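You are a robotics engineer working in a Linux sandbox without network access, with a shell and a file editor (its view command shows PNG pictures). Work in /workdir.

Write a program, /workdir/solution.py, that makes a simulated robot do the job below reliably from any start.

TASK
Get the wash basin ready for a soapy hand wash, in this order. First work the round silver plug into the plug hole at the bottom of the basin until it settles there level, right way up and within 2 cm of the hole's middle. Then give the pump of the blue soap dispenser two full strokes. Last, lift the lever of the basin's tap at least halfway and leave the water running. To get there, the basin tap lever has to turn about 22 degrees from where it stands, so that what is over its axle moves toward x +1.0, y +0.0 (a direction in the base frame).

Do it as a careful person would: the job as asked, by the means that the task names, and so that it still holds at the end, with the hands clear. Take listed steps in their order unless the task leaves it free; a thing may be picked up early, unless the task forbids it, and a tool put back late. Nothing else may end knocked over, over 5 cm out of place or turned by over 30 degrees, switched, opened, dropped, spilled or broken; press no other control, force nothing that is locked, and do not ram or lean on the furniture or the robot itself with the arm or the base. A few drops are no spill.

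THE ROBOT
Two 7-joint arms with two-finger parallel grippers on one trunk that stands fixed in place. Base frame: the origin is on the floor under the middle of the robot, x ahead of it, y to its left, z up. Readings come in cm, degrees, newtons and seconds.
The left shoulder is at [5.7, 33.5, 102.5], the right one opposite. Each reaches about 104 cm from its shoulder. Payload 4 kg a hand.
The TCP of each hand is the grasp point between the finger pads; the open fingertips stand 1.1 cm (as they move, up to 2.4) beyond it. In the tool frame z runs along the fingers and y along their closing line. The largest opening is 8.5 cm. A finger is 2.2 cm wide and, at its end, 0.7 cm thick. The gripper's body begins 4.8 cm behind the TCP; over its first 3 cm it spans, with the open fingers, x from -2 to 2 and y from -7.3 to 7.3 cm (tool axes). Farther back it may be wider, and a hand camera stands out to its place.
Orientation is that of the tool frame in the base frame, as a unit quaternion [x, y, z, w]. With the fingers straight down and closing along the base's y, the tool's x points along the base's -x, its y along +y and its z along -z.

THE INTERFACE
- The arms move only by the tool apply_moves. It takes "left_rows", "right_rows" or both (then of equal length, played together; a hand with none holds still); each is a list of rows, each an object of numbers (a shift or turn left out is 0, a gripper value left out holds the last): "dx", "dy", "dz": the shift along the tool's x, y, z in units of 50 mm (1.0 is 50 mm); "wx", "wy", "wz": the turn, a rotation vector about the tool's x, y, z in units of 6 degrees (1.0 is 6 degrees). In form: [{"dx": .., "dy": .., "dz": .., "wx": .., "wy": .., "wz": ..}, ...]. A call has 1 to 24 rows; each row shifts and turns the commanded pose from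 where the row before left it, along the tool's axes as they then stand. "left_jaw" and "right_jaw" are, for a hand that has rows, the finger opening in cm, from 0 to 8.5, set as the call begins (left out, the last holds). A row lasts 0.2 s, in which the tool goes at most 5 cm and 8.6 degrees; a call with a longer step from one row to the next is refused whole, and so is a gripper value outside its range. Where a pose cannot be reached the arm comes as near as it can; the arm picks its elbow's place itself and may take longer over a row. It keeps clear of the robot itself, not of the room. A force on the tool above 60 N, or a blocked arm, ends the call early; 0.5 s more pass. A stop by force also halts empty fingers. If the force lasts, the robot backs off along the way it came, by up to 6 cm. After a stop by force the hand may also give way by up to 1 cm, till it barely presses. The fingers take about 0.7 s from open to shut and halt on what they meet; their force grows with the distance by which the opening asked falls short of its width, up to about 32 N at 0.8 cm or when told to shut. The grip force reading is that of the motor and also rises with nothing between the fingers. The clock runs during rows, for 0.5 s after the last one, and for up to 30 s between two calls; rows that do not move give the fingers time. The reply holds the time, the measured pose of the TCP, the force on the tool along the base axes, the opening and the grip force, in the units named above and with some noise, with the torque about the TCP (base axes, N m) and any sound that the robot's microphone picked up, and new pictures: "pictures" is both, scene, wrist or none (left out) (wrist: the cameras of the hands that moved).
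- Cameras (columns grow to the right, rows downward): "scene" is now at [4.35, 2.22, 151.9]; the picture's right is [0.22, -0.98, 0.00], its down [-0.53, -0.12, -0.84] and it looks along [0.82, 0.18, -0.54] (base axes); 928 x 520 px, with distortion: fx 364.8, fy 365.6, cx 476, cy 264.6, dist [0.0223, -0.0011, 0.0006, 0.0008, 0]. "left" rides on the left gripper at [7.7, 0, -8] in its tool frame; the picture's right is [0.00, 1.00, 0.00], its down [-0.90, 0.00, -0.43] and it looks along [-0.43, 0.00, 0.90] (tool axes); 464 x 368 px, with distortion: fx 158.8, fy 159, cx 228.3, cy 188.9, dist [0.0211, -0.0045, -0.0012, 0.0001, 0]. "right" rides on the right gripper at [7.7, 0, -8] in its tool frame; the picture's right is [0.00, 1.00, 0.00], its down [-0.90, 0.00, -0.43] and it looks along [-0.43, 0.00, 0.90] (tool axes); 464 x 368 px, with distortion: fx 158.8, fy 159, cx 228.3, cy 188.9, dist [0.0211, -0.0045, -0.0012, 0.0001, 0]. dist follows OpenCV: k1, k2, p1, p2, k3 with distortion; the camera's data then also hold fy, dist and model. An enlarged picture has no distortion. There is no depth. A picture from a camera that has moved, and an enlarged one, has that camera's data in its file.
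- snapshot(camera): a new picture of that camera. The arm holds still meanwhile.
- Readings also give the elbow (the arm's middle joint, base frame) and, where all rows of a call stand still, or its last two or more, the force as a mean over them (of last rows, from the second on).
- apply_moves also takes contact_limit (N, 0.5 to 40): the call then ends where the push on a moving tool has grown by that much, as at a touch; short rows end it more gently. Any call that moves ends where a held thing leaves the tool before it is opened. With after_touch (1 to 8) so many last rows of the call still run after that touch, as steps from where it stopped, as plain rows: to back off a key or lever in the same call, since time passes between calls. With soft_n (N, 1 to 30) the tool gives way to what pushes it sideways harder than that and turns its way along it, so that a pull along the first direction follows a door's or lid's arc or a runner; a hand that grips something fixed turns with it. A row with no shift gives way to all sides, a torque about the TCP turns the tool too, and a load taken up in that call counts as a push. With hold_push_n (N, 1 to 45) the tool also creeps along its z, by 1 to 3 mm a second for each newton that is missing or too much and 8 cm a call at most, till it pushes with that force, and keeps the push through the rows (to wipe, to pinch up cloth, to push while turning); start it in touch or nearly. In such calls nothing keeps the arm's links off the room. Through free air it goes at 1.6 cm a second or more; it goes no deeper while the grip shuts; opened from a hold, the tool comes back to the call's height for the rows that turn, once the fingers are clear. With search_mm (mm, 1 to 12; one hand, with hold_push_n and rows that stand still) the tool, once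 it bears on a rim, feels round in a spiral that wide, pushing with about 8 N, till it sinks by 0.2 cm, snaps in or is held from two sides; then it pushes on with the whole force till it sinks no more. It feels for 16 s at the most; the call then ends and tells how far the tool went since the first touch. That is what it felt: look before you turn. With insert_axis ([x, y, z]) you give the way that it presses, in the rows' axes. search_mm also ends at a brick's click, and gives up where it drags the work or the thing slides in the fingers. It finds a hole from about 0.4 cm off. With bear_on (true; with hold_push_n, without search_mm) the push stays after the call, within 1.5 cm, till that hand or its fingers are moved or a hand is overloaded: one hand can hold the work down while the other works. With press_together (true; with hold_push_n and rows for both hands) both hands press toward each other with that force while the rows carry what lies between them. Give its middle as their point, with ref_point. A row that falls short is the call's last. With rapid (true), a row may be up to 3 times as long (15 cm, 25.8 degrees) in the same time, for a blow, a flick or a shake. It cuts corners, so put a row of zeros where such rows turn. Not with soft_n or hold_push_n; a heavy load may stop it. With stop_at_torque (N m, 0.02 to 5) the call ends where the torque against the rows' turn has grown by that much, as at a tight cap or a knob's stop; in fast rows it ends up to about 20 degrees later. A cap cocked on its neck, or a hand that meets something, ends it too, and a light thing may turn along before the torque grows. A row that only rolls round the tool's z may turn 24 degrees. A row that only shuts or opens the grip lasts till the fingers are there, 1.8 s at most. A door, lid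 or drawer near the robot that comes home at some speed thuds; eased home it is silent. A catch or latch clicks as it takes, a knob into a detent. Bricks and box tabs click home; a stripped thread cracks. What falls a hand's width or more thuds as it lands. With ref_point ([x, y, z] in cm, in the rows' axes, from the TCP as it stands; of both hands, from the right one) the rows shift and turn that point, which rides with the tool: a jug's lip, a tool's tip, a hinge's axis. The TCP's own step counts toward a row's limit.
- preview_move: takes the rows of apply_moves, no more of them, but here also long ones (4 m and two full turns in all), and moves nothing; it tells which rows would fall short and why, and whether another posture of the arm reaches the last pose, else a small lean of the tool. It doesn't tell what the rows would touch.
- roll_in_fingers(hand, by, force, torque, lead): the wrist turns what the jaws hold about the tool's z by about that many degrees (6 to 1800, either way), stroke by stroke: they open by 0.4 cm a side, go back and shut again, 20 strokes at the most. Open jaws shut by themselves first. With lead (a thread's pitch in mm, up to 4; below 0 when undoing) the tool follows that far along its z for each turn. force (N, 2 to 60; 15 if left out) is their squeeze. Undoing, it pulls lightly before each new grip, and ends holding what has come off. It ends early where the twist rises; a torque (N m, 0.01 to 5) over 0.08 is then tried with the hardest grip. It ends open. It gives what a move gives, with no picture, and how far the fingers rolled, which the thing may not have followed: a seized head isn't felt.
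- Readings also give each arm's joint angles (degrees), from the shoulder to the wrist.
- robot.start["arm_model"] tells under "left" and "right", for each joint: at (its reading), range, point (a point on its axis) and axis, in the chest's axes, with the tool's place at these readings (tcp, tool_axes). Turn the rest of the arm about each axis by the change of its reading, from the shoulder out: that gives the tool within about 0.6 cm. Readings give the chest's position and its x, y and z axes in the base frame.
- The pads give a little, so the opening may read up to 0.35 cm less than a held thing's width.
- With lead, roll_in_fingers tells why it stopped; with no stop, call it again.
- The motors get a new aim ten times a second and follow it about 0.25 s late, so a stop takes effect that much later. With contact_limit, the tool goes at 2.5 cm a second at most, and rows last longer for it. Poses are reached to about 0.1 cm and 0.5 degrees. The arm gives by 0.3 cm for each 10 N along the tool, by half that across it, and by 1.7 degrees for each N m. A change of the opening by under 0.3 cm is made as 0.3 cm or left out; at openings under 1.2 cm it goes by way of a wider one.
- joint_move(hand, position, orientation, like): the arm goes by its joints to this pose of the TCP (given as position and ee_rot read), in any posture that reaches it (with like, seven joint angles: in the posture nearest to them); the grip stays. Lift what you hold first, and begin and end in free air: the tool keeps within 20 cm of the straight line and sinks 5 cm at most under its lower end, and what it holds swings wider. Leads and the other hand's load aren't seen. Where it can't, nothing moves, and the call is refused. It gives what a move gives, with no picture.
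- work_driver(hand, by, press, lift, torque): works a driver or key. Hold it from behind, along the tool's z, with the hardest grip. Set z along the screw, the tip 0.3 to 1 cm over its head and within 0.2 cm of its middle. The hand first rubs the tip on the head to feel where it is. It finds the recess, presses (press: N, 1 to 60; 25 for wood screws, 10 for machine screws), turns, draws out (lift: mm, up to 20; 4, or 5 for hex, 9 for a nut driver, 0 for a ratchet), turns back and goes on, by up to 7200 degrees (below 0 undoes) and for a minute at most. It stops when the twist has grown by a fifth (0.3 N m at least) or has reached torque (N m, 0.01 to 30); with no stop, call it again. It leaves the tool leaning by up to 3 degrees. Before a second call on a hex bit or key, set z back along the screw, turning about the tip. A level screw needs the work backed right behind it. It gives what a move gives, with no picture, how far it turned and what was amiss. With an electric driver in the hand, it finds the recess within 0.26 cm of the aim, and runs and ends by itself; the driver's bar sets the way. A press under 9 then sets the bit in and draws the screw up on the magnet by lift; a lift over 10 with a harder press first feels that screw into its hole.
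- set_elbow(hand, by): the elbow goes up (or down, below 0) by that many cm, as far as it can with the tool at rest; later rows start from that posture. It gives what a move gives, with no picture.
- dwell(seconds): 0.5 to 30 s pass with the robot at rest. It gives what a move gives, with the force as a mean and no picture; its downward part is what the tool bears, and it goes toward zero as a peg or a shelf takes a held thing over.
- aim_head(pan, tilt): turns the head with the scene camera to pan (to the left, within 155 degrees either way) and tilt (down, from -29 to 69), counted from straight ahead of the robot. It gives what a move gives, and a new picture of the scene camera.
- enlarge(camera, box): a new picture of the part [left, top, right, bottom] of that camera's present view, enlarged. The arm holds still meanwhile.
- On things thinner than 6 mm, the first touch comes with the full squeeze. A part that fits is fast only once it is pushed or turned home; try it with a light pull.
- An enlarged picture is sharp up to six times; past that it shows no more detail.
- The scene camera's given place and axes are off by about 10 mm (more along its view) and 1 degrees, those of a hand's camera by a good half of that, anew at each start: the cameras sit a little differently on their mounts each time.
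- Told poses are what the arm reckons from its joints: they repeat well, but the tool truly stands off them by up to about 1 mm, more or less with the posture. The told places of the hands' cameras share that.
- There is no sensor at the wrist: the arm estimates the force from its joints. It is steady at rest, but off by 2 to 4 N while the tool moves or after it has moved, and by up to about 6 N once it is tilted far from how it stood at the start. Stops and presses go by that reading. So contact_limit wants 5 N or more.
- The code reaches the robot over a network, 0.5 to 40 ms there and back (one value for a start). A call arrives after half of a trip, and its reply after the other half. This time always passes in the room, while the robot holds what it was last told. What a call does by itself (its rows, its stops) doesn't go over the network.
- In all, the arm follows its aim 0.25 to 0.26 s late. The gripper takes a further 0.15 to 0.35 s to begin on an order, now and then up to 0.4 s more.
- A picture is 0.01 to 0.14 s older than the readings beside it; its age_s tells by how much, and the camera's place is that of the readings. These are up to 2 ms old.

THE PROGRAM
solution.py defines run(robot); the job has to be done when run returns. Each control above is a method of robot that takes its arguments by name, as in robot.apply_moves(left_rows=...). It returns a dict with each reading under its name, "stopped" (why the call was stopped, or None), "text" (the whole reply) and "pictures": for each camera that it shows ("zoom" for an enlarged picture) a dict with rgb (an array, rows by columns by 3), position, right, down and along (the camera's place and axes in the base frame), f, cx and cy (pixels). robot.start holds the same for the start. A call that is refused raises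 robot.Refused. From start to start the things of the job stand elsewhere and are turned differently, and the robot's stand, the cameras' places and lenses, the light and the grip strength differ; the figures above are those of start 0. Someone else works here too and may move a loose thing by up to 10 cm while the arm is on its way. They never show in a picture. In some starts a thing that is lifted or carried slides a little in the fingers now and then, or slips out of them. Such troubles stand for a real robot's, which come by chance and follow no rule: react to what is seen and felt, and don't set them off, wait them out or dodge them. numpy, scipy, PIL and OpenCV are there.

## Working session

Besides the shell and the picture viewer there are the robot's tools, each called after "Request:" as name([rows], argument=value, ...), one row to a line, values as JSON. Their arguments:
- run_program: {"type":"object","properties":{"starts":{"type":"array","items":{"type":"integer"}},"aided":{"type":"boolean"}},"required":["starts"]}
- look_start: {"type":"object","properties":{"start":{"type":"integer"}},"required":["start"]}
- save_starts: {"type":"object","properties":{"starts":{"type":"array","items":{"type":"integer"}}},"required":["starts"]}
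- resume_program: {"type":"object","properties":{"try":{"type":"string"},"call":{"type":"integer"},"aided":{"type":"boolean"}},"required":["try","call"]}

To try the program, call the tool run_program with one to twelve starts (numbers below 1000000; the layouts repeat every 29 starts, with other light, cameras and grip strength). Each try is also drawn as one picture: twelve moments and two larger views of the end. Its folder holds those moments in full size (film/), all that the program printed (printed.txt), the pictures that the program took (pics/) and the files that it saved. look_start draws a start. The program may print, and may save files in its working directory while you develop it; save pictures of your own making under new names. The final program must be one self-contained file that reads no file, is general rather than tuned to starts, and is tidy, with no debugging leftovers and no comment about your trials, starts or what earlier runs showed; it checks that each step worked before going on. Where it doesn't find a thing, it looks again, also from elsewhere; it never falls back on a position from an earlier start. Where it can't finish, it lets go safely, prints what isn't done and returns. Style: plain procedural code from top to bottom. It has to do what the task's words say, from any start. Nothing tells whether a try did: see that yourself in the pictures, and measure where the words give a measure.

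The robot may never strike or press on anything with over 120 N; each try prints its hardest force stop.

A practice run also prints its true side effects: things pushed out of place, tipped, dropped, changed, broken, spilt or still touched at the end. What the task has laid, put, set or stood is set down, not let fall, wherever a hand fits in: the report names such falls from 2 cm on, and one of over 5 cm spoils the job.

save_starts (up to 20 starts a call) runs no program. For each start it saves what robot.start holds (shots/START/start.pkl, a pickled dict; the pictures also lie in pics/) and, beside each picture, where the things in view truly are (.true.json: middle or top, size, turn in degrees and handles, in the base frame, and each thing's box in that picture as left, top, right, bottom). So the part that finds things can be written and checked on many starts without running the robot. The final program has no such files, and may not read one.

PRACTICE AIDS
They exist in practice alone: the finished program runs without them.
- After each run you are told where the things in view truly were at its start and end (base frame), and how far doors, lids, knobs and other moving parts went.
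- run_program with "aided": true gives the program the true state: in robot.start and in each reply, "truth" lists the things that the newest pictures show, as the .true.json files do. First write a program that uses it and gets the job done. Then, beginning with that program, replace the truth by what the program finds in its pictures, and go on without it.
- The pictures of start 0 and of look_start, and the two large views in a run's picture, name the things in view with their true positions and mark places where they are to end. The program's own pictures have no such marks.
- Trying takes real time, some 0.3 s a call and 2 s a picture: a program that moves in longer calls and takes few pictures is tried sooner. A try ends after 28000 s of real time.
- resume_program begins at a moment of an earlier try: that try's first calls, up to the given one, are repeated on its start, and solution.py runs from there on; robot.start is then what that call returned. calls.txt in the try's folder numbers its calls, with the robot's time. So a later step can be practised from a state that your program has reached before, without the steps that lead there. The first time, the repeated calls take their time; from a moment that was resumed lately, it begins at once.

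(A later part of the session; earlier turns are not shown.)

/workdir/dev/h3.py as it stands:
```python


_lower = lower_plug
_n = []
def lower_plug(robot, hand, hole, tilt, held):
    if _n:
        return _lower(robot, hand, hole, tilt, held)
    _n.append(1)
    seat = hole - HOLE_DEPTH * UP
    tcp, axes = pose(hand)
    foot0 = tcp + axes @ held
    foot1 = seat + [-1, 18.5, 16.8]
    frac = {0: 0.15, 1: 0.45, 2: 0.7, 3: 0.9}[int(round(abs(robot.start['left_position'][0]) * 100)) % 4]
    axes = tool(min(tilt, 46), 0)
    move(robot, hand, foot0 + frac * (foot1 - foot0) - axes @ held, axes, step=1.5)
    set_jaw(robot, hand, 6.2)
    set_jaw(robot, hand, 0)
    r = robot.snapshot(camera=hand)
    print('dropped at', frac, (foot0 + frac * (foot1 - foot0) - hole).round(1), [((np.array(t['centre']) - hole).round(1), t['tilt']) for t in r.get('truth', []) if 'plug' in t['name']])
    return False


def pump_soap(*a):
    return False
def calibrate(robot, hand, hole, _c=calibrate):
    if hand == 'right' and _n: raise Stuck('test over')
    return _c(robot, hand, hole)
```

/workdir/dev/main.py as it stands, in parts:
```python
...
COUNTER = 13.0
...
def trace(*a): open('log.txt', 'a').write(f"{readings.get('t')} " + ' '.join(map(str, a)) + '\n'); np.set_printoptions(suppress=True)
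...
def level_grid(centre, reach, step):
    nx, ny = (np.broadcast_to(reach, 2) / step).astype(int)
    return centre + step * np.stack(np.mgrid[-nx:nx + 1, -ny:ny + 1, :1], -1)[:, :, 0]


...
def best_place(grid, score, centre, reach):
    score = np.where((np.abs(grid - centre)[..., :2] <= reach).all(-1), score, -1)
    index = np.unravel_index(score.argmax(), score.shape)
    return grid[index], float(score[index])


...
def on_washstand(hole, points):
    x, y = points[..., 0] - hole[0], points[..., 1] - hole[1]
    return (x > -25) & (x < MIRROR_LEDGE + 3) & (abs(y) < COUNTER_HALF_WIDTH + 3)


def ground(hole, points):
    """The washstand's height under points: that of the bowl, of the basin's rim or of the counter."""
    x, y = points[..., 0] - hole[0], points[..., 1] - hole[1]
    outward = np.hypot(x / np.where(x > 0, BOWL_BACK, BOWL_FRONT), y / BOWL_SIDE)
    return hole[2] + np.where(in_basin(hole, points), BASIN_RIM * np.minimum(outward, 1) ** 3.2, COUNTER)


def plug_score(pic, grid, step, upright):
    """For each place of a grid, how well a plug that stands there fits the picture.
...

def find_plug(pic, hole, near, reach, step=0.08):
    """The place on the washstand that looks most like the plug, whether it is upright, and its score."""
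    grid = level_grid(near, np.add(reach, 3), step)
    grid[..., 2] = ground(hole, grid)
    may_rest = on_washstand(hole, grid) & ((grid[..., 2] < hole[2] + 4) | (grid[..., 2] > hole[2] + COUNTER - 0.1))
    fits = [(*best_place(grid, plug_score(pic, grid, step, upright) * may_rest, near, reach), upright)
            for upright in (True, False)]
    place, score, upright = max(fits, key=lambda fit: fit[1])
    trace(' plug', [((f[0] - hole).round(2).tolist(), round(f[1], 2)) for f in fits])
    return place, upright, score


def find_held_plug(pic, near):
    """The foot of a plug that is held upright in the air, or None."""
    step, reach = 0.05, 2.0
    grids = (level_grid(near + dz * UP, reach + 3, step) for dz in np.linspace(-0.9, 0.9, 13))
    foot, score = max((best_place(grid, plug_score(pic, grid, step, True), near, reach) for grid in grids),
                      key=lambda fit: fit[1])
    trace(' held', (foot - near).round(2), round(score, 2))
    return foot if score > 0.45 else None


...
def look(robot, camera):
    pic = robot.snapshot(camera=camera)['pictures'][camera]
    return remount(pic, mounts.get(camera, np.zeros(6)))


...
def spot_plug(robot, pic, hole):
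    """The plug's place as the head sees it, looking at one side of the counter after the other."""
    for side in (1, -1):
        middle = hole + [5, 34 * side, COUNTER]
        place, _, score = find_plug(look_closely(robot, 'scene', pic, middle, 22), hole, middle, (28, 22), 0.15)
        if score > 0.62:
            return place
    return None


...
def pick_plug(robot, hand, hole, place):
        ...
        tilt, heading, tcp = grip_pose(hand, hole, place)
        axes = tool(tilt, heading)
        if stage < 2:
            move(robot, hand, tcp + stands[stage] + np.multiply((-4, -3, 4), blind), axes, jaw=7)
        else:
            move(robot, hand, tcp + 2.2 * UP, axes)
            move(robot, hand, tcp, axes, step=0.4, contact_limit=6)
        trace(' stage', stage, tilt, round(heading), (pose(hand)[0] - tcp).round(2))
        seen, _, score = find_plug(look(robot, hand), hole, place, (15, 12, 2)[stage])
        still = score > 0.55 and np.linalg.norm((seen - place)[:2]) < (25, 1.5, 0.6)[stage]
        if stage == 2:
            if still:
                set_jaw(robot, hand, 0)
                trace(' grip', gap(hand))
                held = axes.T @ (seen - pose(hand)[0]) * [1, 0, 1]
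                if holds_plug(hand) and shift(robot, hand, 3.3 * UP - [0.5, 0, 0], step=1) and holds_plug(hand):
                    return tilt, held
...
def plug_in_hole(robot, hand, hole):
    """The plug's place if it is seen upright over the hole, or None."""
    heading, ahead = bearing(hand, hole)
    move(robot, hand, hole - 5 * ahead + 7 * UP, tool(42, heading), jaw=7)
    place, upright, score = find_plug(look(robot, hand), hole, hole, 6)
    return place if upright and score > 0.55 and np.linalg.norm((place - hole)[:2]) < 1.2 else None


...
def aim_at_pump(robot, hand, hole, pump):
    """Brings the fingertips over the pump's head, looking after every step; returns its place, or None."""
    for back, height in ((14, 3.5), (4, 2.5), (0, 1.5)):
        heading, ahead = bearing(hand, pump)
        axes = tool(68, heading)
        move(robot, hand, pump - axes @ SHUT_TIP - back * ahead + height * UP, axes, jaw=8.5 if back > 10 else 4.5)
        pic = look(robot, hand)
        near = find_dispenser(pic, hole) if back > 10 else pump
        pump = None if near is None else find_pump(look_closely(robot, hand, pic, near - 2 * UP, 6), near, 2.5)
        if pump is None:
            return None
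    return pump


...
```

Request:
run_program(starts=[2,14,18,0,4,27], aided=true)

```text
start 2: the program ran to its end; ended at 234 s after 169 calls; force stops 0; side effects: none; picture: runs/033_start2/film.png
truly, at the start (base frame, cm): basin plug middle [98.2, 34.9, 89.0], turned -43.0 degrees; soap dispenser pump middle [98.9, -30.4, 105.7], slid to -0.0 (shut 0.0, open 1.4); basin tap lever middle [91.6, -10.5, 95.7], turned to -0.0 degrees (shut 0.0, open 28.0)
truly, at the end (base frame, cm): basin plug middle [94.2, 29.4, 89.0], turned 3.0 degrees; soap dispenser pump middle [98.9, -30.4, 105.7], slid to -0.0 (shut 0.0, open 1.4); basin tap lever middle [91.6, -10.5, 95.7], turned to -0.0 degrees (shut 0.0, open 28.0)
truly, parts that move: soap dispenser pump slides from 0 (shut) to 14 (open) mm: -0 at the start, -0 to -0 on the way, -0 at the end; basin tap lever turns from 0 (shut) to 28 (open) degrees: -0 at the start, -0 to -0 on the way, -0 at the end; vanity centre door turns from 0 (shut) to 88 (open) degrees: 0 at the start, 0 to 0 on the way, 0 at the end; vanity second door turns from 0 (shut) to 88 (open) degrees: 0 at the start, 0 to 0 on the way, 0 at the end; vanity fourth door turns from 0 (shut) to 88 (open) degrees: 0 at the start, 0 to 0 on the way, 0 at the end
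dropped at 0.15 [17.1 40.6 16.3] [(array([16.7, 39.1, 14. ]), 0)]
Not done: seating the plug, two strokes of the soap pump, opening the tap

start 14: the program ran to its end; ended at 288 s after 239 calls; force stops 0; side effects: none; picture: runs/033_start14/film.png
truly, at the start (base frame, cm): basin plug middle [84.2, 31.7, 89.0], turned -85.0 degrees; soap dispenser pump middle [98.9, -13.9, 105.7], slid to -0.0 (shut 0.0, open 1.4); basin tap lever middle [91.6, -0.5, 95.7], turned to -0.0 degrees (shut 0.0, open 28.0)
truly, at the end (base frame, cm): basin plug middle [80.5, 28.6, 89.6], turned -77.0 degrees; soap dispenser pump middle [98.9, -13.9, 105.7], slid to -0.0 (shut 0.0, open 1.4); basin tap lever middle [91.6, -0.5, 95.7], turned to -0.0 degrees (shut 0.0, open 28.0)
truly, parts that move: soap dispenser pump slides from 0 (shut) to 14 (open) mm: -0 at the start, -0 to -0 on the way, -0 at the end; basin tap lever turns from 0 (shut) to 28 (open) degrees: -0 at the start, -0 to -0 on the way, -0 at the end; vanity centre door turns from 0 (shut) to 88 (open) degrees: 0 at the start, 0 to 0 on the way, 0 at the end; vanity second door turns from 0 (shut) to 88 (open) degrees: 0 at the start, 0 to 0 on the way, 0 at the end; vanity fourth door turns from 0 (shut) to 88 (open) degrees: 0 at the start, 0 to 0 on the way, 0 at the end; vanity first door turns from 0 (shut) to 88 (open) degrees: 0 at the start, 0 to 0 on the way, 0 at the end; shower gel flip cap turns from 0 (shut) to 130 (open) degrees: -0 at the start, -0 to -0 on the way, -0 at the end; shampoo flip cap turns from 0 (shut) to 130 (open) degrees: -0 at the start, -0 to -0 on the way, -0 at the end
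dropped at 0.45 [ 3.1 25.5 16.3] [(array([ 3.3, 28. , 15. ]), 13)]
Not done: seating the plug, two strokes of the soap pump, opening the tap

start 18: the program ran to its end; ended at 236 s after 193 calls; force stops 0; side effects: none; picture: runs/033_start18/film.png
truly, at the start (base frame, cm): basin plug middle [69.9, 49.4, 89.0], turned 163.0 degrees; soap dispenser pump middle [98.9, -9.5, 105.7], slid to -0.0 (shut 0.0, open 1.4); basin tap lever middle [91.6, 4.5, 95.7], turned to -0.0 degrees (shut 0.0, open 28.0)
truly, at the end (base frame, cm): basin plug middle [72.0, 39.1, 89.0], turned 167.0 degrees; soap dispenser pump middle [98.9, -9.5, 105.7], slid to -0.0 (shut 0.0, open 1.4); basin tap lever middle [91.6, 4.5, 95.7], turned to -0.0 degrees (shut 0.0, open 28.0)
truly, parts that move: soap dispenser pump slides from 0 (shut) to 14 (open) mm: -0 at the start, -0 to -0 on the way, -0 at the end; basin tap lever turns from 0 (shut) to 28 (open) degrees: -0 at the start, -0 to -0 on the way, -0 at the end; vanity centre door turns from 0 (shut) to 88 (open) degrees: 0 at the start, 0 to 0 on the way, 0 at the end; vanity second door turns from 0 (shut) to 88 (open) degrees: 0 at the start, 0 to 0 on the way, 0 at the end; vanity fourth door turns from 0 (shut) to 88 (open) degrees: 0 at the start, 0 to 0 on the way, 0 at the end; vanity first door turns from 0 (shut) to 88 (open) degrees: 0 at the start, 0 to 0 on the way, 0 at the end; shower gel flip cap turns from 0 (shut) to 130 (open) degrees: -0 at the start, -0 to -0 on the way, -0 at the end; shampoo flip cap turns from 0 (shut) to 130 (open) degrees: -0 at the start, -0 to -0 on the way, -0 at the end
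dropped at 0.45 [-4.8 32.5 16.3] [(array([-5.4, 33.6, 14.1]), 0)]
Not done: seating the plug, two strokes of the soap pump, opening the tap

start 0: the program ran to its end; ended at 237 s after 196 calls; force stops 0; side effects: none; picture: runs/033_start0/film.png
truly, at the start (base frame, cm): basin plug middle [86.3, 30.1, 89.0], turned 100.0 degrees; soap dispenser pump middle [98.9, -21.1, 105.7], slid to -0.0 (shut 0.0, open 1.4); basin tap lever middle [91.6, -0.5, 95.7], turned to -0.0 degrees (shut 0.0, open 28.0)
truly, at the end (base frame, cm): basin plug middle [80.6, 22.7, 90.3], turned 102.0 degrees; soap dispenser pump middle [98.9, -21.1, 105.7], slid to -0.0 (shut 0.0, open 1.4); basin tap lever middle [91.6, -0.5, 95.7], turned to -0.0 degrees (shut 0.0, open 28.0)
truly, parts that move: soap dispenser pump slides from 0 (shut) to 14 (open) mm: -0 at the start, -0 to -0 on the way, -0 at the end; basin tap lever turns from 0 (shut) to 28 (open) degrees: -0 at the start, -0 to -0 on the way, -0 at the end; vanity centre door turns from 0 (shut) to 88 (open) degrees: 0 at the start, 0 to 0 on the way, 0 at the end; vanity second door turns from 0 (shut) to 88 (open) degrees: 0 at the start, 0 to 0 on the way, 0 at the end; vanity fourth door turns from 0 (shut) to 88 (open) degrees: 0 at the start, 0 to 0 on the way, 0 at the end
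dropped at 0.7 [ 3.7 22.1 16.3] [(array([ 2.9, 22.2, 15.3]), 0)]
Not done: seating the plug, two strokes of the soap pump, opening the tap

start 4: the program ran to its end; ended at 93 s after 58 calls; force stops 0; side effects: none; picture: runs/033_start4/film.png
truly, at the start (base frame, cm): basin plug middle [82.4, 41.2, 89.0], turned 17.0 degrees; soap dispenser pump middle [98.9, -15.2, 105.7], slid to -0.0 (shut 0.0, open 1.4); basin tap lever middle [91.6, -0.5, 95.7], turned to -0.0 degrees (shut 0.0, open 28.0)
truly, at the end (base frame, cm): basin plug middle [77.4, 0.3, 75.5], turned -63.0 degrees; soap dispenser pump middle [98.9, -15.2, 105.7], slid to -0.0 (shut 0.0, open 1.4); basin tap lever middle [91.6, -0.5, 95.7], turned to -0.0 degrees (shut 0.0, open 28.0)
truly, parts that move: soap dispenser pump slides from 0 (shut) to 14 (open) mm: -0 at the start, -0 to -0 on the way, -0 at the end; basin tap lever turns from 0 (shut) to 28 (open) degrees: -0 at the start, -0 to -0 on the way, -0 at the end; vanity centre door turns from 0 (shut) to 88 (open) degrees: 0 at the start, 0 to 0 on the way, 0 at the end; vanity second door turns from 0 (shut) to 88 (open) degrees: 0 at the start, 0 to 0 on the way, 0 at the end; vanity fourth door turns from 0 (shut) to 88 (open) degrees: 0 at the start, 0 to 0 on the way, 0 at the end; vanity first door turns from 0 (shut) to 88 (open) degrees: 0 at the start, 0 to 0 on the way, 0 at the end
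dropped at 0.9 [-0.4 20.7 16.3] [(array([ 0.1, -2.6,  0.7]), 10)]
Broke off: test over
Not done: two strokes of the soap pump, opening the tap

start 27: the program ran to its end; ended at 225 s after 175 calls; force stops 0; side effects: none; picture: runs/033_start27/film.png
truly, at the start (base frame, cm): basin plug middle [101.2, 35.4, 89.0], turned 177.0 degrees; soap dispenser pump middle [98.9, -21.1, 105.7], slid to -0.0 (shut 0.0, open 1.4); basin tap lever middle [91.6, -0.5, 95.7], turned to -0.0 degrees (shut 0.0, open 28.0)
truly, at the end (base frame, cm): basin plug middle [77.5, 0.4, 75.5], turned 146.0 degrees; soap dispenser pump middle [98.9, -21.1, 105.7], slid to -0.0 (shut 0.0, open 1.4); basin tap lever middle [91.6, -0.5, 95.7], turned to -0.0 degrees (shut 0.0, open 28.0)
truly, parts that move: soap dispenser pump slides from 0 (shut) to 14 (open) mm: -0 at the start, -0 to -0 on the way, -0 at the end; basin tap lever turns from 0 (shut) to 28 (open) degrees: -0 at the start, -0 to -0 on the way, -0 at the end; vanity centre door turns from 0 (shut) to 88 (open) degrees: 0 at the start, 0 to 0 on the way, 0 at the end; vanity second door turns from 0 (shut) to 88 (open) degrees: 0 at the start, 0 to 0 on the way, 0 at the end; vanity fourth door turns from 0 (shut) to 88 (open) degrees: 0 at the start, 0 to 0 on the way, 0 at the end; vanity first door turns from 0 (shut) to 88 (open) degrees: 0 at the start, 0 to 0 on the way, 0 at the end
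dropped at 0.7 [ 6.3 23.4 16.3] [(array([ 5. , 22.8, 15.2]), 0)]
Broke off: test over
Not done: two strokes of the soap pump, opening the tap
```

```bash
cd /workdir && for s in 2 18; do echo == $s; sed -n 12,48p runs/033_start$s/log.txt | cut -c1-130; done
```

```text
== 2
43.8  grip 5.31
58.3  plug [([-0.2, -0.32, 0.0], 0.49), ([-0.04, -0.4, 0.0], 0.87)]
62.0  stage 0 42 -31 [-8.11 -0.04 11.04]
62.0  plug [([-0.12, -0.24, 0.0], 0.41), ([0.04, -0.4, 0.0], 0.75)]
63.8  stage 1 42 -31 [-1.98  0.05  3.97]
63.8  plug [([-2.28, 9.28, 0.98], 0.4), ([-0.84, 0.0, 0.0], 0.7)]
67.4  stage 2 42 -31 [-0.03 -0.04 -0.02]
67.4  plug [([-0.92, 2.0, 0.01], 0.31), ([-0.84, 0.16, 0.0], 0.62)]
69.6  grip 0.0
74.6  stage 1 42 -31 [-2.03  0.03  4.02]
74.6  plug [([-3.24, 9.76, 1.23], 0.4), ([-0.84, 0.4, 0.0], 0.52)]
76.3  stage 0 42 -31 [-8.03 -0.03 10.9 ]
76.3  plug [([-0.04, -0.08, 0.0], 0.45), ([-0.76, 0.48, 0.0], 0.72)]
78.2  stage 1 42 -31 [-1.94 -0.03  3.97]
78.2  plug [([-3.16, 9.92, 1.28], 0.37), ([-0.84, 0.4, 0.0], 0.6)]
81.8  stage 2 42 -31 [-0.03 -0.06  0.06]
81.8  plug [([-1.56, 1.76, 0.01], 0.3), ([0.2, -0.16, 0.0], 0.63)]
84.3  stage 1 42 -31 [-1.98  0.09  4.01]
84.3  plug [([-2.2, 9.52, 1.06], 0.36), ([-0.76, 0.08, 0.0], 0.69)]
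87.9  stage 2 42 -31 [-0.04 -0.02  0.05]
87.9  plug [([-1.16, 1.36, 0.0], 0.33), ([-0.84, 0.16, 0.0], 0.64)]
90.5  grip 0.0
100.1  plug [([-0.36, -0.24, 0.0], 0.49), ([-0.12, -0.32, 0.0], 0.81)]
103.7  stage 0 42 -31 [-8.   -0.02 11.03]
103.7  plug [([-0.12, -0.24, 0.0], 0.48), ([0.04, -0.32, 0.0], 0.8)]
105.6  stage 1 42 -31 [-2.01 -0.01  3.92]
105.6  plug [([-2.28, 9.28, 0.98], 0.41), ([-0.76, -0.08, 0.0], 0.64)]
109.1  stage 2 42 -31 [-0.03 -0.06 -0.01]
109.1  plug [([-0.68, 1.92, 0.01], 0.32), ([-0.84, 0.16, 0.0], 0.63)]
111.8  grip 0.0
116.6  stage 1 42 -31 [-1.97 -0.12  4.02]
116.6  plug [([-3.24, 9.68, 1.2], 0.39), ([0.6, 1.04, 0.0], 0.57)]
118.0  stage 1 42 -30 [-1.98  0.07  3.95]
118.0  plug [([-2.04, 10.56, 1.44], 0.36), ([-0.6, 0.56, 0.0], 0.6)]
121.5  stage 2 42 -31 [-0.05 -0.1  -0.01]
121.5  plug [([-1.32, 1.92, 0.01], 0.33), ([0.2, -0.16, 0.0], 0.64)]
124.0  stage 1 42 -31 [-2.    0.02  3.91]
== 18
42.9  grip 5.36
57.8  plug [([0.12, 0.24, 0.0], 0.44), ([0.28, 0.24, 0.0], 0.76)]
61.5  stage 0 42 -21 [-8.01  0.04 10.97]
61.5  plug [([-0.04, -0.16, 0.0], 0.4), ([0.12, -0.24, 0.0], 0.72)]
63.4  stage 1 42 -21 [-1.95  0.    3.94]
63.4  plug [([-3.88, 9.36, 1.17], 0.33), ([0.76, 1.04, 0.01], 0.51)]
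65.2  stage 0 42 -21 [-8.03 -0.02 11.07]
65.2  plug [([-7.4, 5.84, 0.85], 0.32), ([0.2, 0.24, 0.0], 0.64)]
67.2  stage 1 42 -21 [-2.02  0.04  4.  ]
67.2  plug [([-1.08, 1.12, 0.0], 0.33), ([-0.68, 0.24, 0.0], 0.59)]
70.7  stage 2 42 -21 [0.05 0.01 0.  ]
70.7  plug [([-1.32, 1.44, 0.01], 0.27), ([0.28, -0.24, 0.0], 0.54)]
73.7  stage 0 42 -21 [-8.06  0.11 10.96]
73.7  plug [([-0.12, 0.16, 0.0], 0.38), ([0.12, 0.24, 0.0], 0.63)]
75.6  stage 1 42 -21 [-1.95 -0.05  4.  ]
75.6  plug [([-9.88, -5.92, 1.58], 0.35), ([-0.68, 0.24, 0.0], 0.58)]
79.2  stage 2 42 -21 [ 0.01 -0.01  0.  ]
79.2  plug [([-0.2, -0.96, 0.0], 0.28), ([0.36, -0.32, 0.0], 0.61)]
81.8  stage 1 42 -21 [-2.   -0.02  4.02]
81.8  plug [([-9.72, -6.48, 1.66], 0.33), ([-0.68, 0.0, 0.0], 0.57)]
85.4  stage 2 42 -21 [ 0.05 -0.03  0.  ]
85.4  plug [([0.12, -0.32, 0.0], 0.29), ([-0.76, -0.08, 0.0], 0.61)]
87.8  grip 0.0
92.7  stage 1 42 -21 [-1.94  0.    4.05]
92.7  plug [([-5.08, -3.12, 0.19], 0.34), ([-0.2, -0.48, 0.0], 0.51)]
94.5  stage 0 42 -21 [-8.07 -0.01 10.95]
94.5  plug [([-0.04, 0.16, 0.0], 0.39), ([0.2, 0.16, 0.0], 0.68)]
96.4  stage 1 42 -21 [-1.92 -0.04  4.05]
96.4  plug [([-3.8, 9.68, 1.27], 0.36), ([-0.68, -0.16, 0.0], 0.58)]
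100.0  stage 2 42 -21 [ 0.03 -0.01  0.01]
100.0  plug [([0.12, -0.32, 0.0], 0.29), ([-0.84, -0.08, 0.0], 0.55)]
106.5  plug [([0.2, 0.24, 0.0], 0.42), ([0.36, 0.16, 0.0], 0.79)]
110.1  stage 0 42 -21 [-8.02  0.01 11.01]
110.1  plug [([-0.04, 0.24, 0.0], 0.38), ([0.12, -0.32, 0.0], 0.69)]
112.0  stage 1 42 -21 [-2.    0.02  4.01]
112.0  plug [([-4.44, -3.28, 0.15], 0.33), ([0.76, 1.04, 0.01], 0.53)]
113.8  stage 0 42 -21 [-7.98  0.01 11.  ]
```

```bash
cd /workdir && python - <<'EOF'
s=open('dev/main.py').read()
a=s.index('def find_plug('); b=s.index('def find_held_plug')
s=s[:a]+'''def find_plug(pic, hole, near, reach, step=0.08, upright=True):
    """The place on the washstand that looks most like the plug, and its score."""
    grid = level_grid(near, np.add(reach, 3), step)
    grid[..., 2] = ground(hole, grid)
    may_rest = on_washstand(hole, grid) & ((grid[..., 2] < hole[2] + 4) | (grid[..., 2] > hole[2] + COUNTER - 0.1))
    fit = best_place(grid, plug_score(pic, grid, step, upright) * may_rest, near, reach)
    trace(' plug', upright, (fit[0] - hole).round(2).tolist(), round(fit[1], 2))
    return fit


'''+s[b:]
s=s.replace("place, _, score = find_plug(","place, score = find_plug(")
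s=s.replace("seen, _, score = find_plug(","seen, score = find_plug(")
s=s.replace('''    place, upright, score = find_plug(look(robot, hand), hole, hole, 6)
    return place if upright and score > 0.55 and np.linalg.norm((place - hole)[:2]) < 1.2 else None''','''    pic = look(robot, hand)
    place, score = find_plug(pic, hole, hole, 6)
    _, overturned = find_plug(pic, hole, hole, 6, upright=False)
    return place if score > max(overturned, 0.55) and np.linalg.norm((place - hole)[:2]) < 1.2 else None''')
open('dev/main.py','w').write(s)
EOF
cat dev/main.py dev/h3.py > solution.py; grep -h " plug \[(" runs/03[01]_*/log.txt runs/033_start4/log.txt | awk '{print}' | cut -c1-100 | head -50
```

```text
16.4  plug [([21.5, 46.15, 13.0], 0.83), ([22.4, 46.45, 13.0], 0.91)]
36.0  plug [([20.88, 44.29, 13.0], 0.84), ([21.12, 44.29, 13.0], 0.52)]
37.8  plug [([20.96, 44.29, 13.0], 0.87), ([21.12, 44.29, 13.0], 0.51)]
41.3  plug [([20.96, 44.29, 13.0], 0.86), ([20.96, 44.29, 13.0], 0.59)]
66.0  plug [([-0.08, -0.08, 0.0], 1.02), ([0.08, -0.08, 0.0], 0.79)]
74.5  plug [([-0.08, 0.0, 0.0], 0.98), ([0.16, -0.08, 0.0], 0.76)]
16.3  plug [([5.15, 42.4, 13.0], 0.95), ([5.9, 42.85, 13.0], 1.06)]
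34.8  plug [([4.06, 41.81, 13.0], 0.95), ([4.3, 41.81, 13.0], 0.62)]
36.6  plug [([4.14, 41.81, 13.0], 1.01), ([4.22, 41.81, 13.0], 0.59)]
40.1  plug [([4.14, 41.73, 13.0], 1.0), ([4.14, 41.73, 13.0], 0.67)]
62.2  plug [([-0.08, -0.08, 0.0], 1.0), ([0.16, -0.08, 0.0], 0.74)]
71.1  plug [([0.0, 0.16, 0.0], 0.96), ([0.16, -0.16, 0.0], 0.73)]
16.1  plug [([-7.3, 43.3, 13.0], 0.68), ([-6.85, 43.6, 13.0], 0.79)]
34.5  plug [([-7.09, 44.08, 13.0], 0.97), ([-6.85, 44.08, 13.0], 0.64)]
36.3  plug [([-7.25, 44.08, 13.0], 0.97), ([-7.17, 44.08, 13.0], 0.58)]
39.7  plug [([-7.33, 44.08, 13.0], 1.0), ([-7.17, 44.08, 13.0], 0.6)]
62.5  plug [([0.08, -0.08, 0.0], 1.01), ([0.16, -0.24, 0.0], 0.73)]
71.1  plug [([0.0, -0.08, 0.0], 0.98), ([0.16, -0.24, 0.0], 0.75)]
19.5  plug [([22.4, 43.75, 13.0], 0.85), ([23.15, 43.75, 13.0], 0.95)]
37.9  plug [([21.95, 42.71, 13.0], 0.8), ([22.19, 42.71, 13.0], 0.49)]
39.7  plug [([22.03, 42.63, 13.0], 0.98), ([22.11, 42.63, 13.0], 0.52)]
43.2  plug [([22.03, 42.63, 13.0], 0.89), ([22.11, 42.63, 13.0], 0.47)]
67.3  plug [([0.0, 0.0, 0.0], 1.01), ([0.08, 0.08, 0.0], 0.82)]
75.9  plug [([0.0, 0.16, 0.0], 0.97), ([0.16, 0.16, 0.0], 0.73)]
77.0  plug [([0.12, 1.84, 0.01], 0.73), ([0.28, 1.84, 0.01], 1.11)]
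90.2  plug [([-0.04, 2.0, 0.01], 0.75), ([0.12, 2.0, 0.01], 1.1)]
92.1  plug [([0.28, 1.92, 0.01], 0.71), ([0.36, 1.92, 0.01], 1.08)]
95.5  plug [([0.68, 1.84, 0.01], 0.57), ([0.52, 1.84, 0.01], 1.0)]
102.5  plug [([0.28, 1.68, 0.0], 0.79), ([0.44, 1.6, 0.01], 1.11)]
105.9  plug [([0.76, 1.52, 0.01], 0.58), ([0.6, 1.52, 0.01], 1.05)]
123.7  plug [([0.36, 1.04, 0.0], 0.72), ([0.52, 0.96, 0.0], 1.11)]
135.9  plug [([0.2, 1.04, 0.0], 0.78), ([0.36, 1.04, 0.0], 1.13)]
137.8  plug [([0.28, 1.04, 0.0], 0.74), ([0.44, 0.96, 0.0], 1.02)]
141.2  plug [([0.36, 0.88, 0.0], 0.63), ([0.6, 0.88, 0.0], 1.07)]
147.9  plug [([0.36, 0.48, 0.0], 0.75), ([0.52, 0.4, 0.0], 0.99)]
151.3  plug [([0.36, 0.32, 0.0], 0.61), ([0.52, 0.4, 0.0], 0.94)]
170.0  plug [([0.68, 0.16, 0.0], 0.78), ([0.84, 0.08, 0.0], 1.11)]
182.1  plug [([0.6, 0.16, 0.0], 0.66), ([0.76, 0.16, 0.0], 1.27)]
183.9  plug [([-0.36, 0.24, 0.0], 0.56), ([0.76, 0.08, 0.0], 1.15)]
187.3  plug [([0.92, 0.24, 0.01], 0.62), ([0.92, 0.08, 0.01], 0.97)]
194.4  plug [([0.36, 0.56, 0.0], 0.61), ([0.68, 0.64, 0.0], 1.18)]
197.9  plug [([0.6, 0.56, 0.0], 0.59), ([0.76, 0.64, 0.0], 1.01)]
216.7  plug [([0.76, 0.32, 0.0], 0.76), ([1.0, 0.32, 0.01], 1.17)]
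228.5  plug [([0.68, 0.4, 0.0], 0.65), ([0.92, 0.4, 0.01], 1.25)]
230.3  plug [([0.76, 0.48, 0.0], 0.55), ([1.0, 0.4, 0.01], 1.02)]
233.8  plug [([1.08, 0.56, 0.01], 0.61), ([1.08, 0.48, 0.01], 0.97)]
240.9  plug [([0.52, 0.96, 0.0], 0.6), ([0.76, 0.96, 0.01], 1.03)]
244.3  plug [([0.68, 0.72, 0.0], 0.49), ([1.0, 0.8, 0.01], 0.92)]
268.6  plug [([0.44, 1.36, 0.0], 0.93), ([0.52, 1.28, 0.0], 0.68)]
272.2  plug [([0.44, 1.28, 0.0], 0.97), ([0.6, 1.28, 0.0], 0.71)]
```

Request:
run_program(starts=[2,14,18,0,1,15], aided=true)

```text
start 2: the program ran to its end; ended at 112 s after 67 calls; force stops 0; side effects: none; picture: runs/034_start2/film.png
truly, at the start (base frame, cm): basin plug middle [98.2, 34.9, 89.0], turned -43.0 degrees; soap dispenser pump middle [98.9, -30.4, 105.7], slid to -0.0 (shut 0.0, open 1.4); basin tap lever middle [91.6, -10.5, 95.7], turned to -0.0 degrees (shut 0.0, open 28.0)
truly, at the end (base frame, cm): basin plug middle [77.7, -10.0, 75.5], turned -50.0 degrees; soap dispenser pump middle [98.9, -30.4, 105.7], slid to -0.0 (shut 0.0, open 1.4); basin tap lever middle [91.6, -10.5, 95.7], turned to -0.0 degrees (shut 0.0, open 28.0)
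truly, parts that move: soap dispenser pump slides from 0 (shut) to 14 (open) mm: -0 at the start, -0 to -0 on the way, -0 at the end; basin tap lever turns from 0 (shut) to 28 (open) degrees: -0 at the start, -0 to -0 on the way, -0 at the end; vanity centre door turns from 0 (shut) to 88 (open) degrees: 0 at the start, 0 to 0 on the way, 0 at the end; vanity second door turns from 0 (shut) to 88 (open) degrees: 0 at the start, 0 to 0 on the way, 0 at the end; vanity fourth door turns from 0 (shut) to 88 (open) degrees: 0 at the start, 0 to 0 on the way, 0 at the end; vanity first door turns from 0 (shut) to 88 (open) degrees: 0 at the start, 0 to 0 on the way, 0 at the end
dropped at 0.15 [17.1 40.6 16.2] [(array([16.6, 41.4, 14. ]), 0)]
Broke off: test over
Not done: two strokes of the soap pump, opening the tap

start 14: the program ran to its end; ended at 103 s after 64 calls; force stops 0; side effects: none; picture: runs/034_start14/film.png
truly, at the start (base frame, cm): basin plug middle [84.2, 31.7, 89.0], turned -85.0 degrees; soap dispenser pump middle [98.9, -13.9, 105.7], slid to -0.0 (shut 0.0, open 1.4); basin tap lever middle [91.6, -0.5, 95.7], turned to -0.0 degrees (shut 0.0, open 28.0)
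truly, at the end (base frame, cm): basin plug middle [77.4, 0.3, 75.5], turned -112.0 degrees; soap dispenser pump middle [98.9, -13.9, 105.7], slid to -0.0 (shut 0.0, open 1.4); basin tap lever middle [91.6, -0.5, 95.7], turned to -0.0 degrees (shut 0.0, open 28.0)
truly, parts that move: soap dispenser pump slides from 0 (shut) to 14 (open) mm: -0 at the start, -0 to -0 on the way, -0 at the end; basin tap lever turns from 0 (shut) to 28 (open) degrees: -0 at the start, -0 to -0 on the way, -0 at the end; vanity centre door turns from 0 (shut) to 88 (open) degrees: 0 at the start, 0 to 0 on the way, 0 at the end; vanity second door turns from 0 (shut) to 88 (open) degrees: 0 at the start, 0 to 0 on the way, 0 at the end; vanity fourth door turns from 0 (shut) to 88 (open) degrees: 0 at the start, 0 to 0 on the way, 0 at the end; vanity first door turns from 0 (shut) to 88 (open) degrees: 0 at the start, 0 to 0 on the way, 0 at the end; shower gel flip cap turns from 0 (shut) to 130 (open) degrees: -0 at the start, -0 to -0 on the way, -0 at the end
dropped at 0.45 [ 3.  25.5 16.3] [(array([ 3. , 28.6, 14.1]), 4)]
Broke off: test over
Not done: two strokes of the soap pump, opening the tap

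start 18: the program ran to its end; ended at 106 s after 64 calls; force stops 0; side effects: none; picture: runs/034_start18/film.png
truly, at the start (base frame, cm): basin plug middle [69.9, 49.4, 89.0], turned 163.0 degrees; soap dispenser pump middle [98.9, -9.5, 105.7], slid to -0.0 (shut 0.0, open 1.4); basin tap lever middle [91.6, 4.5, 95.7], turned to -0.0 degrees (shut 0.0, open 28.0)
truly, at the end (base frame, cm): basin plug middle [77.5, 5.4, 75.5], turned -150.0 degrees; soap dispenser pump middle [98.9, -9.5, 105.7], slid to -0.0 (shut 0.0, open 1.4); basin tap lever middle [91.6, 4.5, 95.7], turned to -0.0 degrees (shut 0.0, open 28.0)
truly, parts that move: soap dispenser pump slides from 0 (shut) to 14 (open) mm: -0 at the start, -0 to -0 on the way, -0 at the end; basin tap lever turns from 0 (shut) to 28 (open) degrees: -0 at the start, -0 to -0 on the way, -0 at the end; vanity centre door turns from 0 (shut) to 88 (open) degrees: 0 at the start, 0 to 0 on the way, 0 at the end; vanity second door turns from 0 (shut) to 88 (open) degrees: 0 at the start, 0 to 0 on the way, 0 at the end; vanity fourth door turns from 0 (shut) to 88 (open) degrees: 0 at the start, 0 to 0 on the way, 0 at the end; vanity first door turns from 0 (shut) to 88 (open) degrees: 0 at the start, 0 to 0 on the way, 0 at the end; shower gel flip cap turns from 0 (shut) to 130 (open) degrees: -0 at the start, -0 to -0 on the way, -0 at the end
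dropped at 0.45 [-4.8 32.5 16.3] [(array([-5.1, 33.7, 14.1]), 0)]
Broke off: test over
Not done: two strokes of the soap pump, opening the tap

start 0: the program ran to its end; ended at 110 s after 70 calls; force stops 0; side effects: none; picture: runs/034_start0/film.png
truly, at the start (base frame, cm): basin plug middle [86.3, 30.1, 89.0], turned 100.0 degrees; soap dispenser pump middle [98.9, -21.1, 105.7], slid to -0.0 (shut 0.0, open 1.4); basin tap lever middle [91.6, -0.5, 95.7], turned to -0.0 degrees (shut 0.0, open 28.0)
truly, at the end (base frame, cm): basin plug middle [77.6, 0.3, 75.5], turned 75.0 degrees; soap dispenser pump middle [98.9, -21.1, 105.7], slid to -0.0 (shut 0.0, open 1.4); basin tap lever middle [91.6, -0.5, 95.7], turned to -0.0 degrees (shut 0.0, open 28.0)
truly, parts that move: soap dispenser pump slides from 0 (shut) to 14 (open) mm: -0 at the start, -0 to -0 on the way, -0 at the end; basin tap lever turns from 0 (shut) to 28 (open) degrees: -0 at the start, -0 to -0 on the way, -0 at the end; vanity centre door turns from 0 (shut) to 88 (open) degrees: 0 at the start, 0 to 0 on the way, 0 at the end; vanity second door turns from 0 (shut) to 88 (open) degrees: 0 at the start, 0 to 0 on the way, 0 at the end; vanity fourth door turns from 0 (shut) to 88 (open) degrees: 0 at the start, 0 to 0 on the way, 0 at the end; vanity first door turns from 0 (shut) to 88 (open) degrees: 0 at the start, 0 to 0 on the way, 0 at the end
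dropped at 0.7 [ 1.7 21.8 16.3] [(array([ 2.8, 21.8, 15.3]), 0)]
Broke off: test over
Not done: two strokes of the soap pump, opening the tap

start 1: the program ran to its end; ended at 113 s after 72 calls; force stops 0; side effects: none; picture: runs/034_start1/film.png
truly, at the start (base frame, cm): basin plug middle [80.5, 39.8, 89.0], turned 56.0 degrees; soap dispenser pump middle [97.2, -22.7, 105.7], slid to -0.0 (shut 0.0, open 1.4); basin tap lever middle [91.6, -5.5, 95.7], turned to -0.0 degrees (shut 0.0, open 28.0)
truly, at the end (base frame, cm): basin plug middle [77.3, -4.5, 75.5], turned 30.0 degrees; soap dispenser pump middle [97.2, -22.7, 105.7], slid to -0.0 (shut 0.0, open 1.4); basin tap lever middle [91.6, -5.5, 95.7], turned to -0.0 degrees (shut 0.0, open 28.0)
truly, parts that move: soap dispenser pump slides from 0 (shut) to 14 (open) mm: -0 at the start, -0 to -0 on the way, -0 at the end; basin tap lever turns from 0 (shut) to 28 (open) degrees: -0 at the start, -0 to -0 on the way, -0 at the end; vanity centre door turns from 0 (shut) to 88 (open) degrees: 0 at the start, 0 to 0 on the way, 0 at the end; vanity second door turns from 0 (shut) to 88 (open) degrees: 0 at the start, 0 to 0 on the way, 0 at the end; vanity fourth door turns from 0 (shut) to 88 (open) degrees: 0 at the start, 0 to 0 on the way, 0 at the end; vanity first door turns from 0 (shut) to 88 (open) degrees: 0 at the start, 0 to 0 on the way, 0 at the end
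dropped at 0.7 [-2.4 26.  16.3] [(array([-2. , 28.2, 14.2]), 5)]
Broke off: test over
Not done: two strokes of the soap pump, opening the tap

start 15: the program ran to its end; ended at 110 s after 65 calls; force stops 0; side effects: none; picture: runs/034_start15/film.png
truly, at the start (base frame, cm): basin plug middle [85.4, -2.4, 89.0], turned -121.0 degrees; soap dispenser pump middle [83.9, -61.5, 105.7], slid to -0.0 (shut 0.0, open 1.4); basin tap lever middle [76.6, -45.5, 95.7], turned to -0.0 degrees (shut 0.0, open 28.0)
truly, at the end (base frame, cm): basin plug middle [62.6, -44.6, 75.5], turned -140.0 degrees; soap dispenser pump middle [83.9, -61.5, 105.7], slid to -0.0 (shut 0.0, open 1.4); basin tap lever middle [76.6, -45.5, 95.7], turned to -0.0 degrees (shut 0.0, open 28.0)
truly, parts that move: soap dispenser pump slides from 0 (shut) to 14 (open) mm: -0 at the start, -0 to -0 on the way, -0 at the end; basin tap lever turns from 0 (shut) to 28 (open) degrees: -0 at the start, -0 to -0 on the way, -0 at the end; shower gel flip cap turns from 0 (shut) to 130 (open) degrees: -0 at the start, -0 to -0 on the way, -0 at the end; vanity centre door turns from 0 (shut) to 88 (open) degrees: 0 at the start, 0 to 0 on the way, 0 at the end; vanity second door turns from 0 (shut) to 88 (open) degrees: 0 at the start, 0 to 0 on the way, 0 at the end; vanity first door turns from 0 (shut) to 88 (open) degrees: 0 at the start, 0 to 0 on the way, 0 at the end
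dropped at 0.45 [11.9 31.5 16.3] [(array([11.6, 34.5, 14. ]), 0)]
Broke off: test over
Not done: two strokes of the soap pump, opening the tap
```

```bash
cd /workdir; for s in 0 1 14; do echo == $s; sed -n 12,40p runs/034_start$s/log.txt | cut -c1-100; done
```

```text
== 0
41.7  grip 5.28
56.1  plug True [-0.44, -0.32, 0.0] 0.47
60.4  plug True [3.28, 21.92, 14.3] 0.6
63.5  plug True [-3.52, 49.04, 13.0] 0.38
67.0  plug True [3.44, 21.6, 14.3] 0.48
70.3  stage 0 42 0 [-7.97 -0.04 10.98]
70.3  plug True [3.28, 22.08, 14.3] 0.75
72.1  stage 1 42 0 [-2.    0.    3.93]
72.1  plug True [3.04, 21.84, 14.3] 0.71
75.5  stage 2 42 0 [ 0.02 -0.01  0.01]
75.5  plug True [2.96, 21.84, 14.3] 0.67
77.5  grip 5.32
87.2  held [ 0.    0.15 -0.15] 0.8
91.1  down [-0.01 -0.09  0.21]
95.7  plug True [0.0, -0.08, 0.0] 0.98
95.7  plug False [0.16, -0.08, 0.0] 0.73
101.9  feel 18 [77.84  0.2  76.48]
104.3  plug True [-0.08, -0.08, 0.0] 0.96
104.3  plug False [0.16, -0.08, 0.0] 0.74
== 1
41.8  stage 2 42 0 [ 0.    0.   -0.02]
41.8  plug True [-5.1, 43.35, 13.0] 0.94
44.0  grip 5.27
59.1  plug True [-0.36, -0.32, 0.0] 0.45
63.4  plug True [-1.92, 28.4, 13.0] 0.68
66.5  plug True [-1.92, 28.4, 13.0] 0.62
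70.0  plug True [-1.84, 28.48, 13.0] 0.49
72.8  stage 0 42 0 [-7.95 -0.08 11.06]
72.8  plug True [-1.92, 28.4, 13.0] 0.7
74.5  stage 1 42 0 [-2.    0.09  4.03]
74.5  plug True [-1.76, 28.32, 13.0] 0.67
77.8  stage 2 42 0 [ 0.04 -0.02  0.89]
77.8  plug True [-1.92, 28.4, 13.0] 0.79
80.0  grip 5.25
90.4  held [ 0.2  -0.05  0.3 ] 0.64
94.3  down [-0.06  0.07 -0.09]
98.7  plug True [0.08, 0.16, 0.0] 0.96
98.7  plug False [0.16, 0.0, 0.0] 0.72
104.8  feel 18 [77.71 -4.67 76.41]
107.2  plug True [0.0, 0.16, 0.0] 0.97
107.2  plug False [0.16, -0.16, 0.0] 0.77
== 14
41.9  grip 5.35
55.3  plug True [-0.76, 0.16, 0.0] 0.53
59.5  plug True [3.04, 28.56, 13.0] 0.78
62.2  stage 0 42 0 [-7.99  0.01 10.92]
62.2  plug True [3.12, 28.56, 13.0] 0.82
64.0  stage 1 42 0 [-2.06  0.05  3.97]
64.0  plug True [3.12, 28.64, 13.0] 0.78
67.1  stage 2 42 0 [ 0.07 -0.04  0.86]
67.1  plug True [3.2, 28.8, 13.0] 0.79
69.3  grip 5.33
80.0  held [-0.05  0.1   0.15] 0.67
84.0  down [ 0.12 -0.12  0.  ]
88.4  plug True [0.0, 0.08, 0.0] 1.01
88.4  plug False [0.08, -0.08, 0.0] 0.75
94.6  feel 18 [77.72  0.17 76.46]
97.0  plug True [0.0, -0.08, 0.0] 1.0
97.0  plug False [0.08, -0.16, 0.0] 0.76
```

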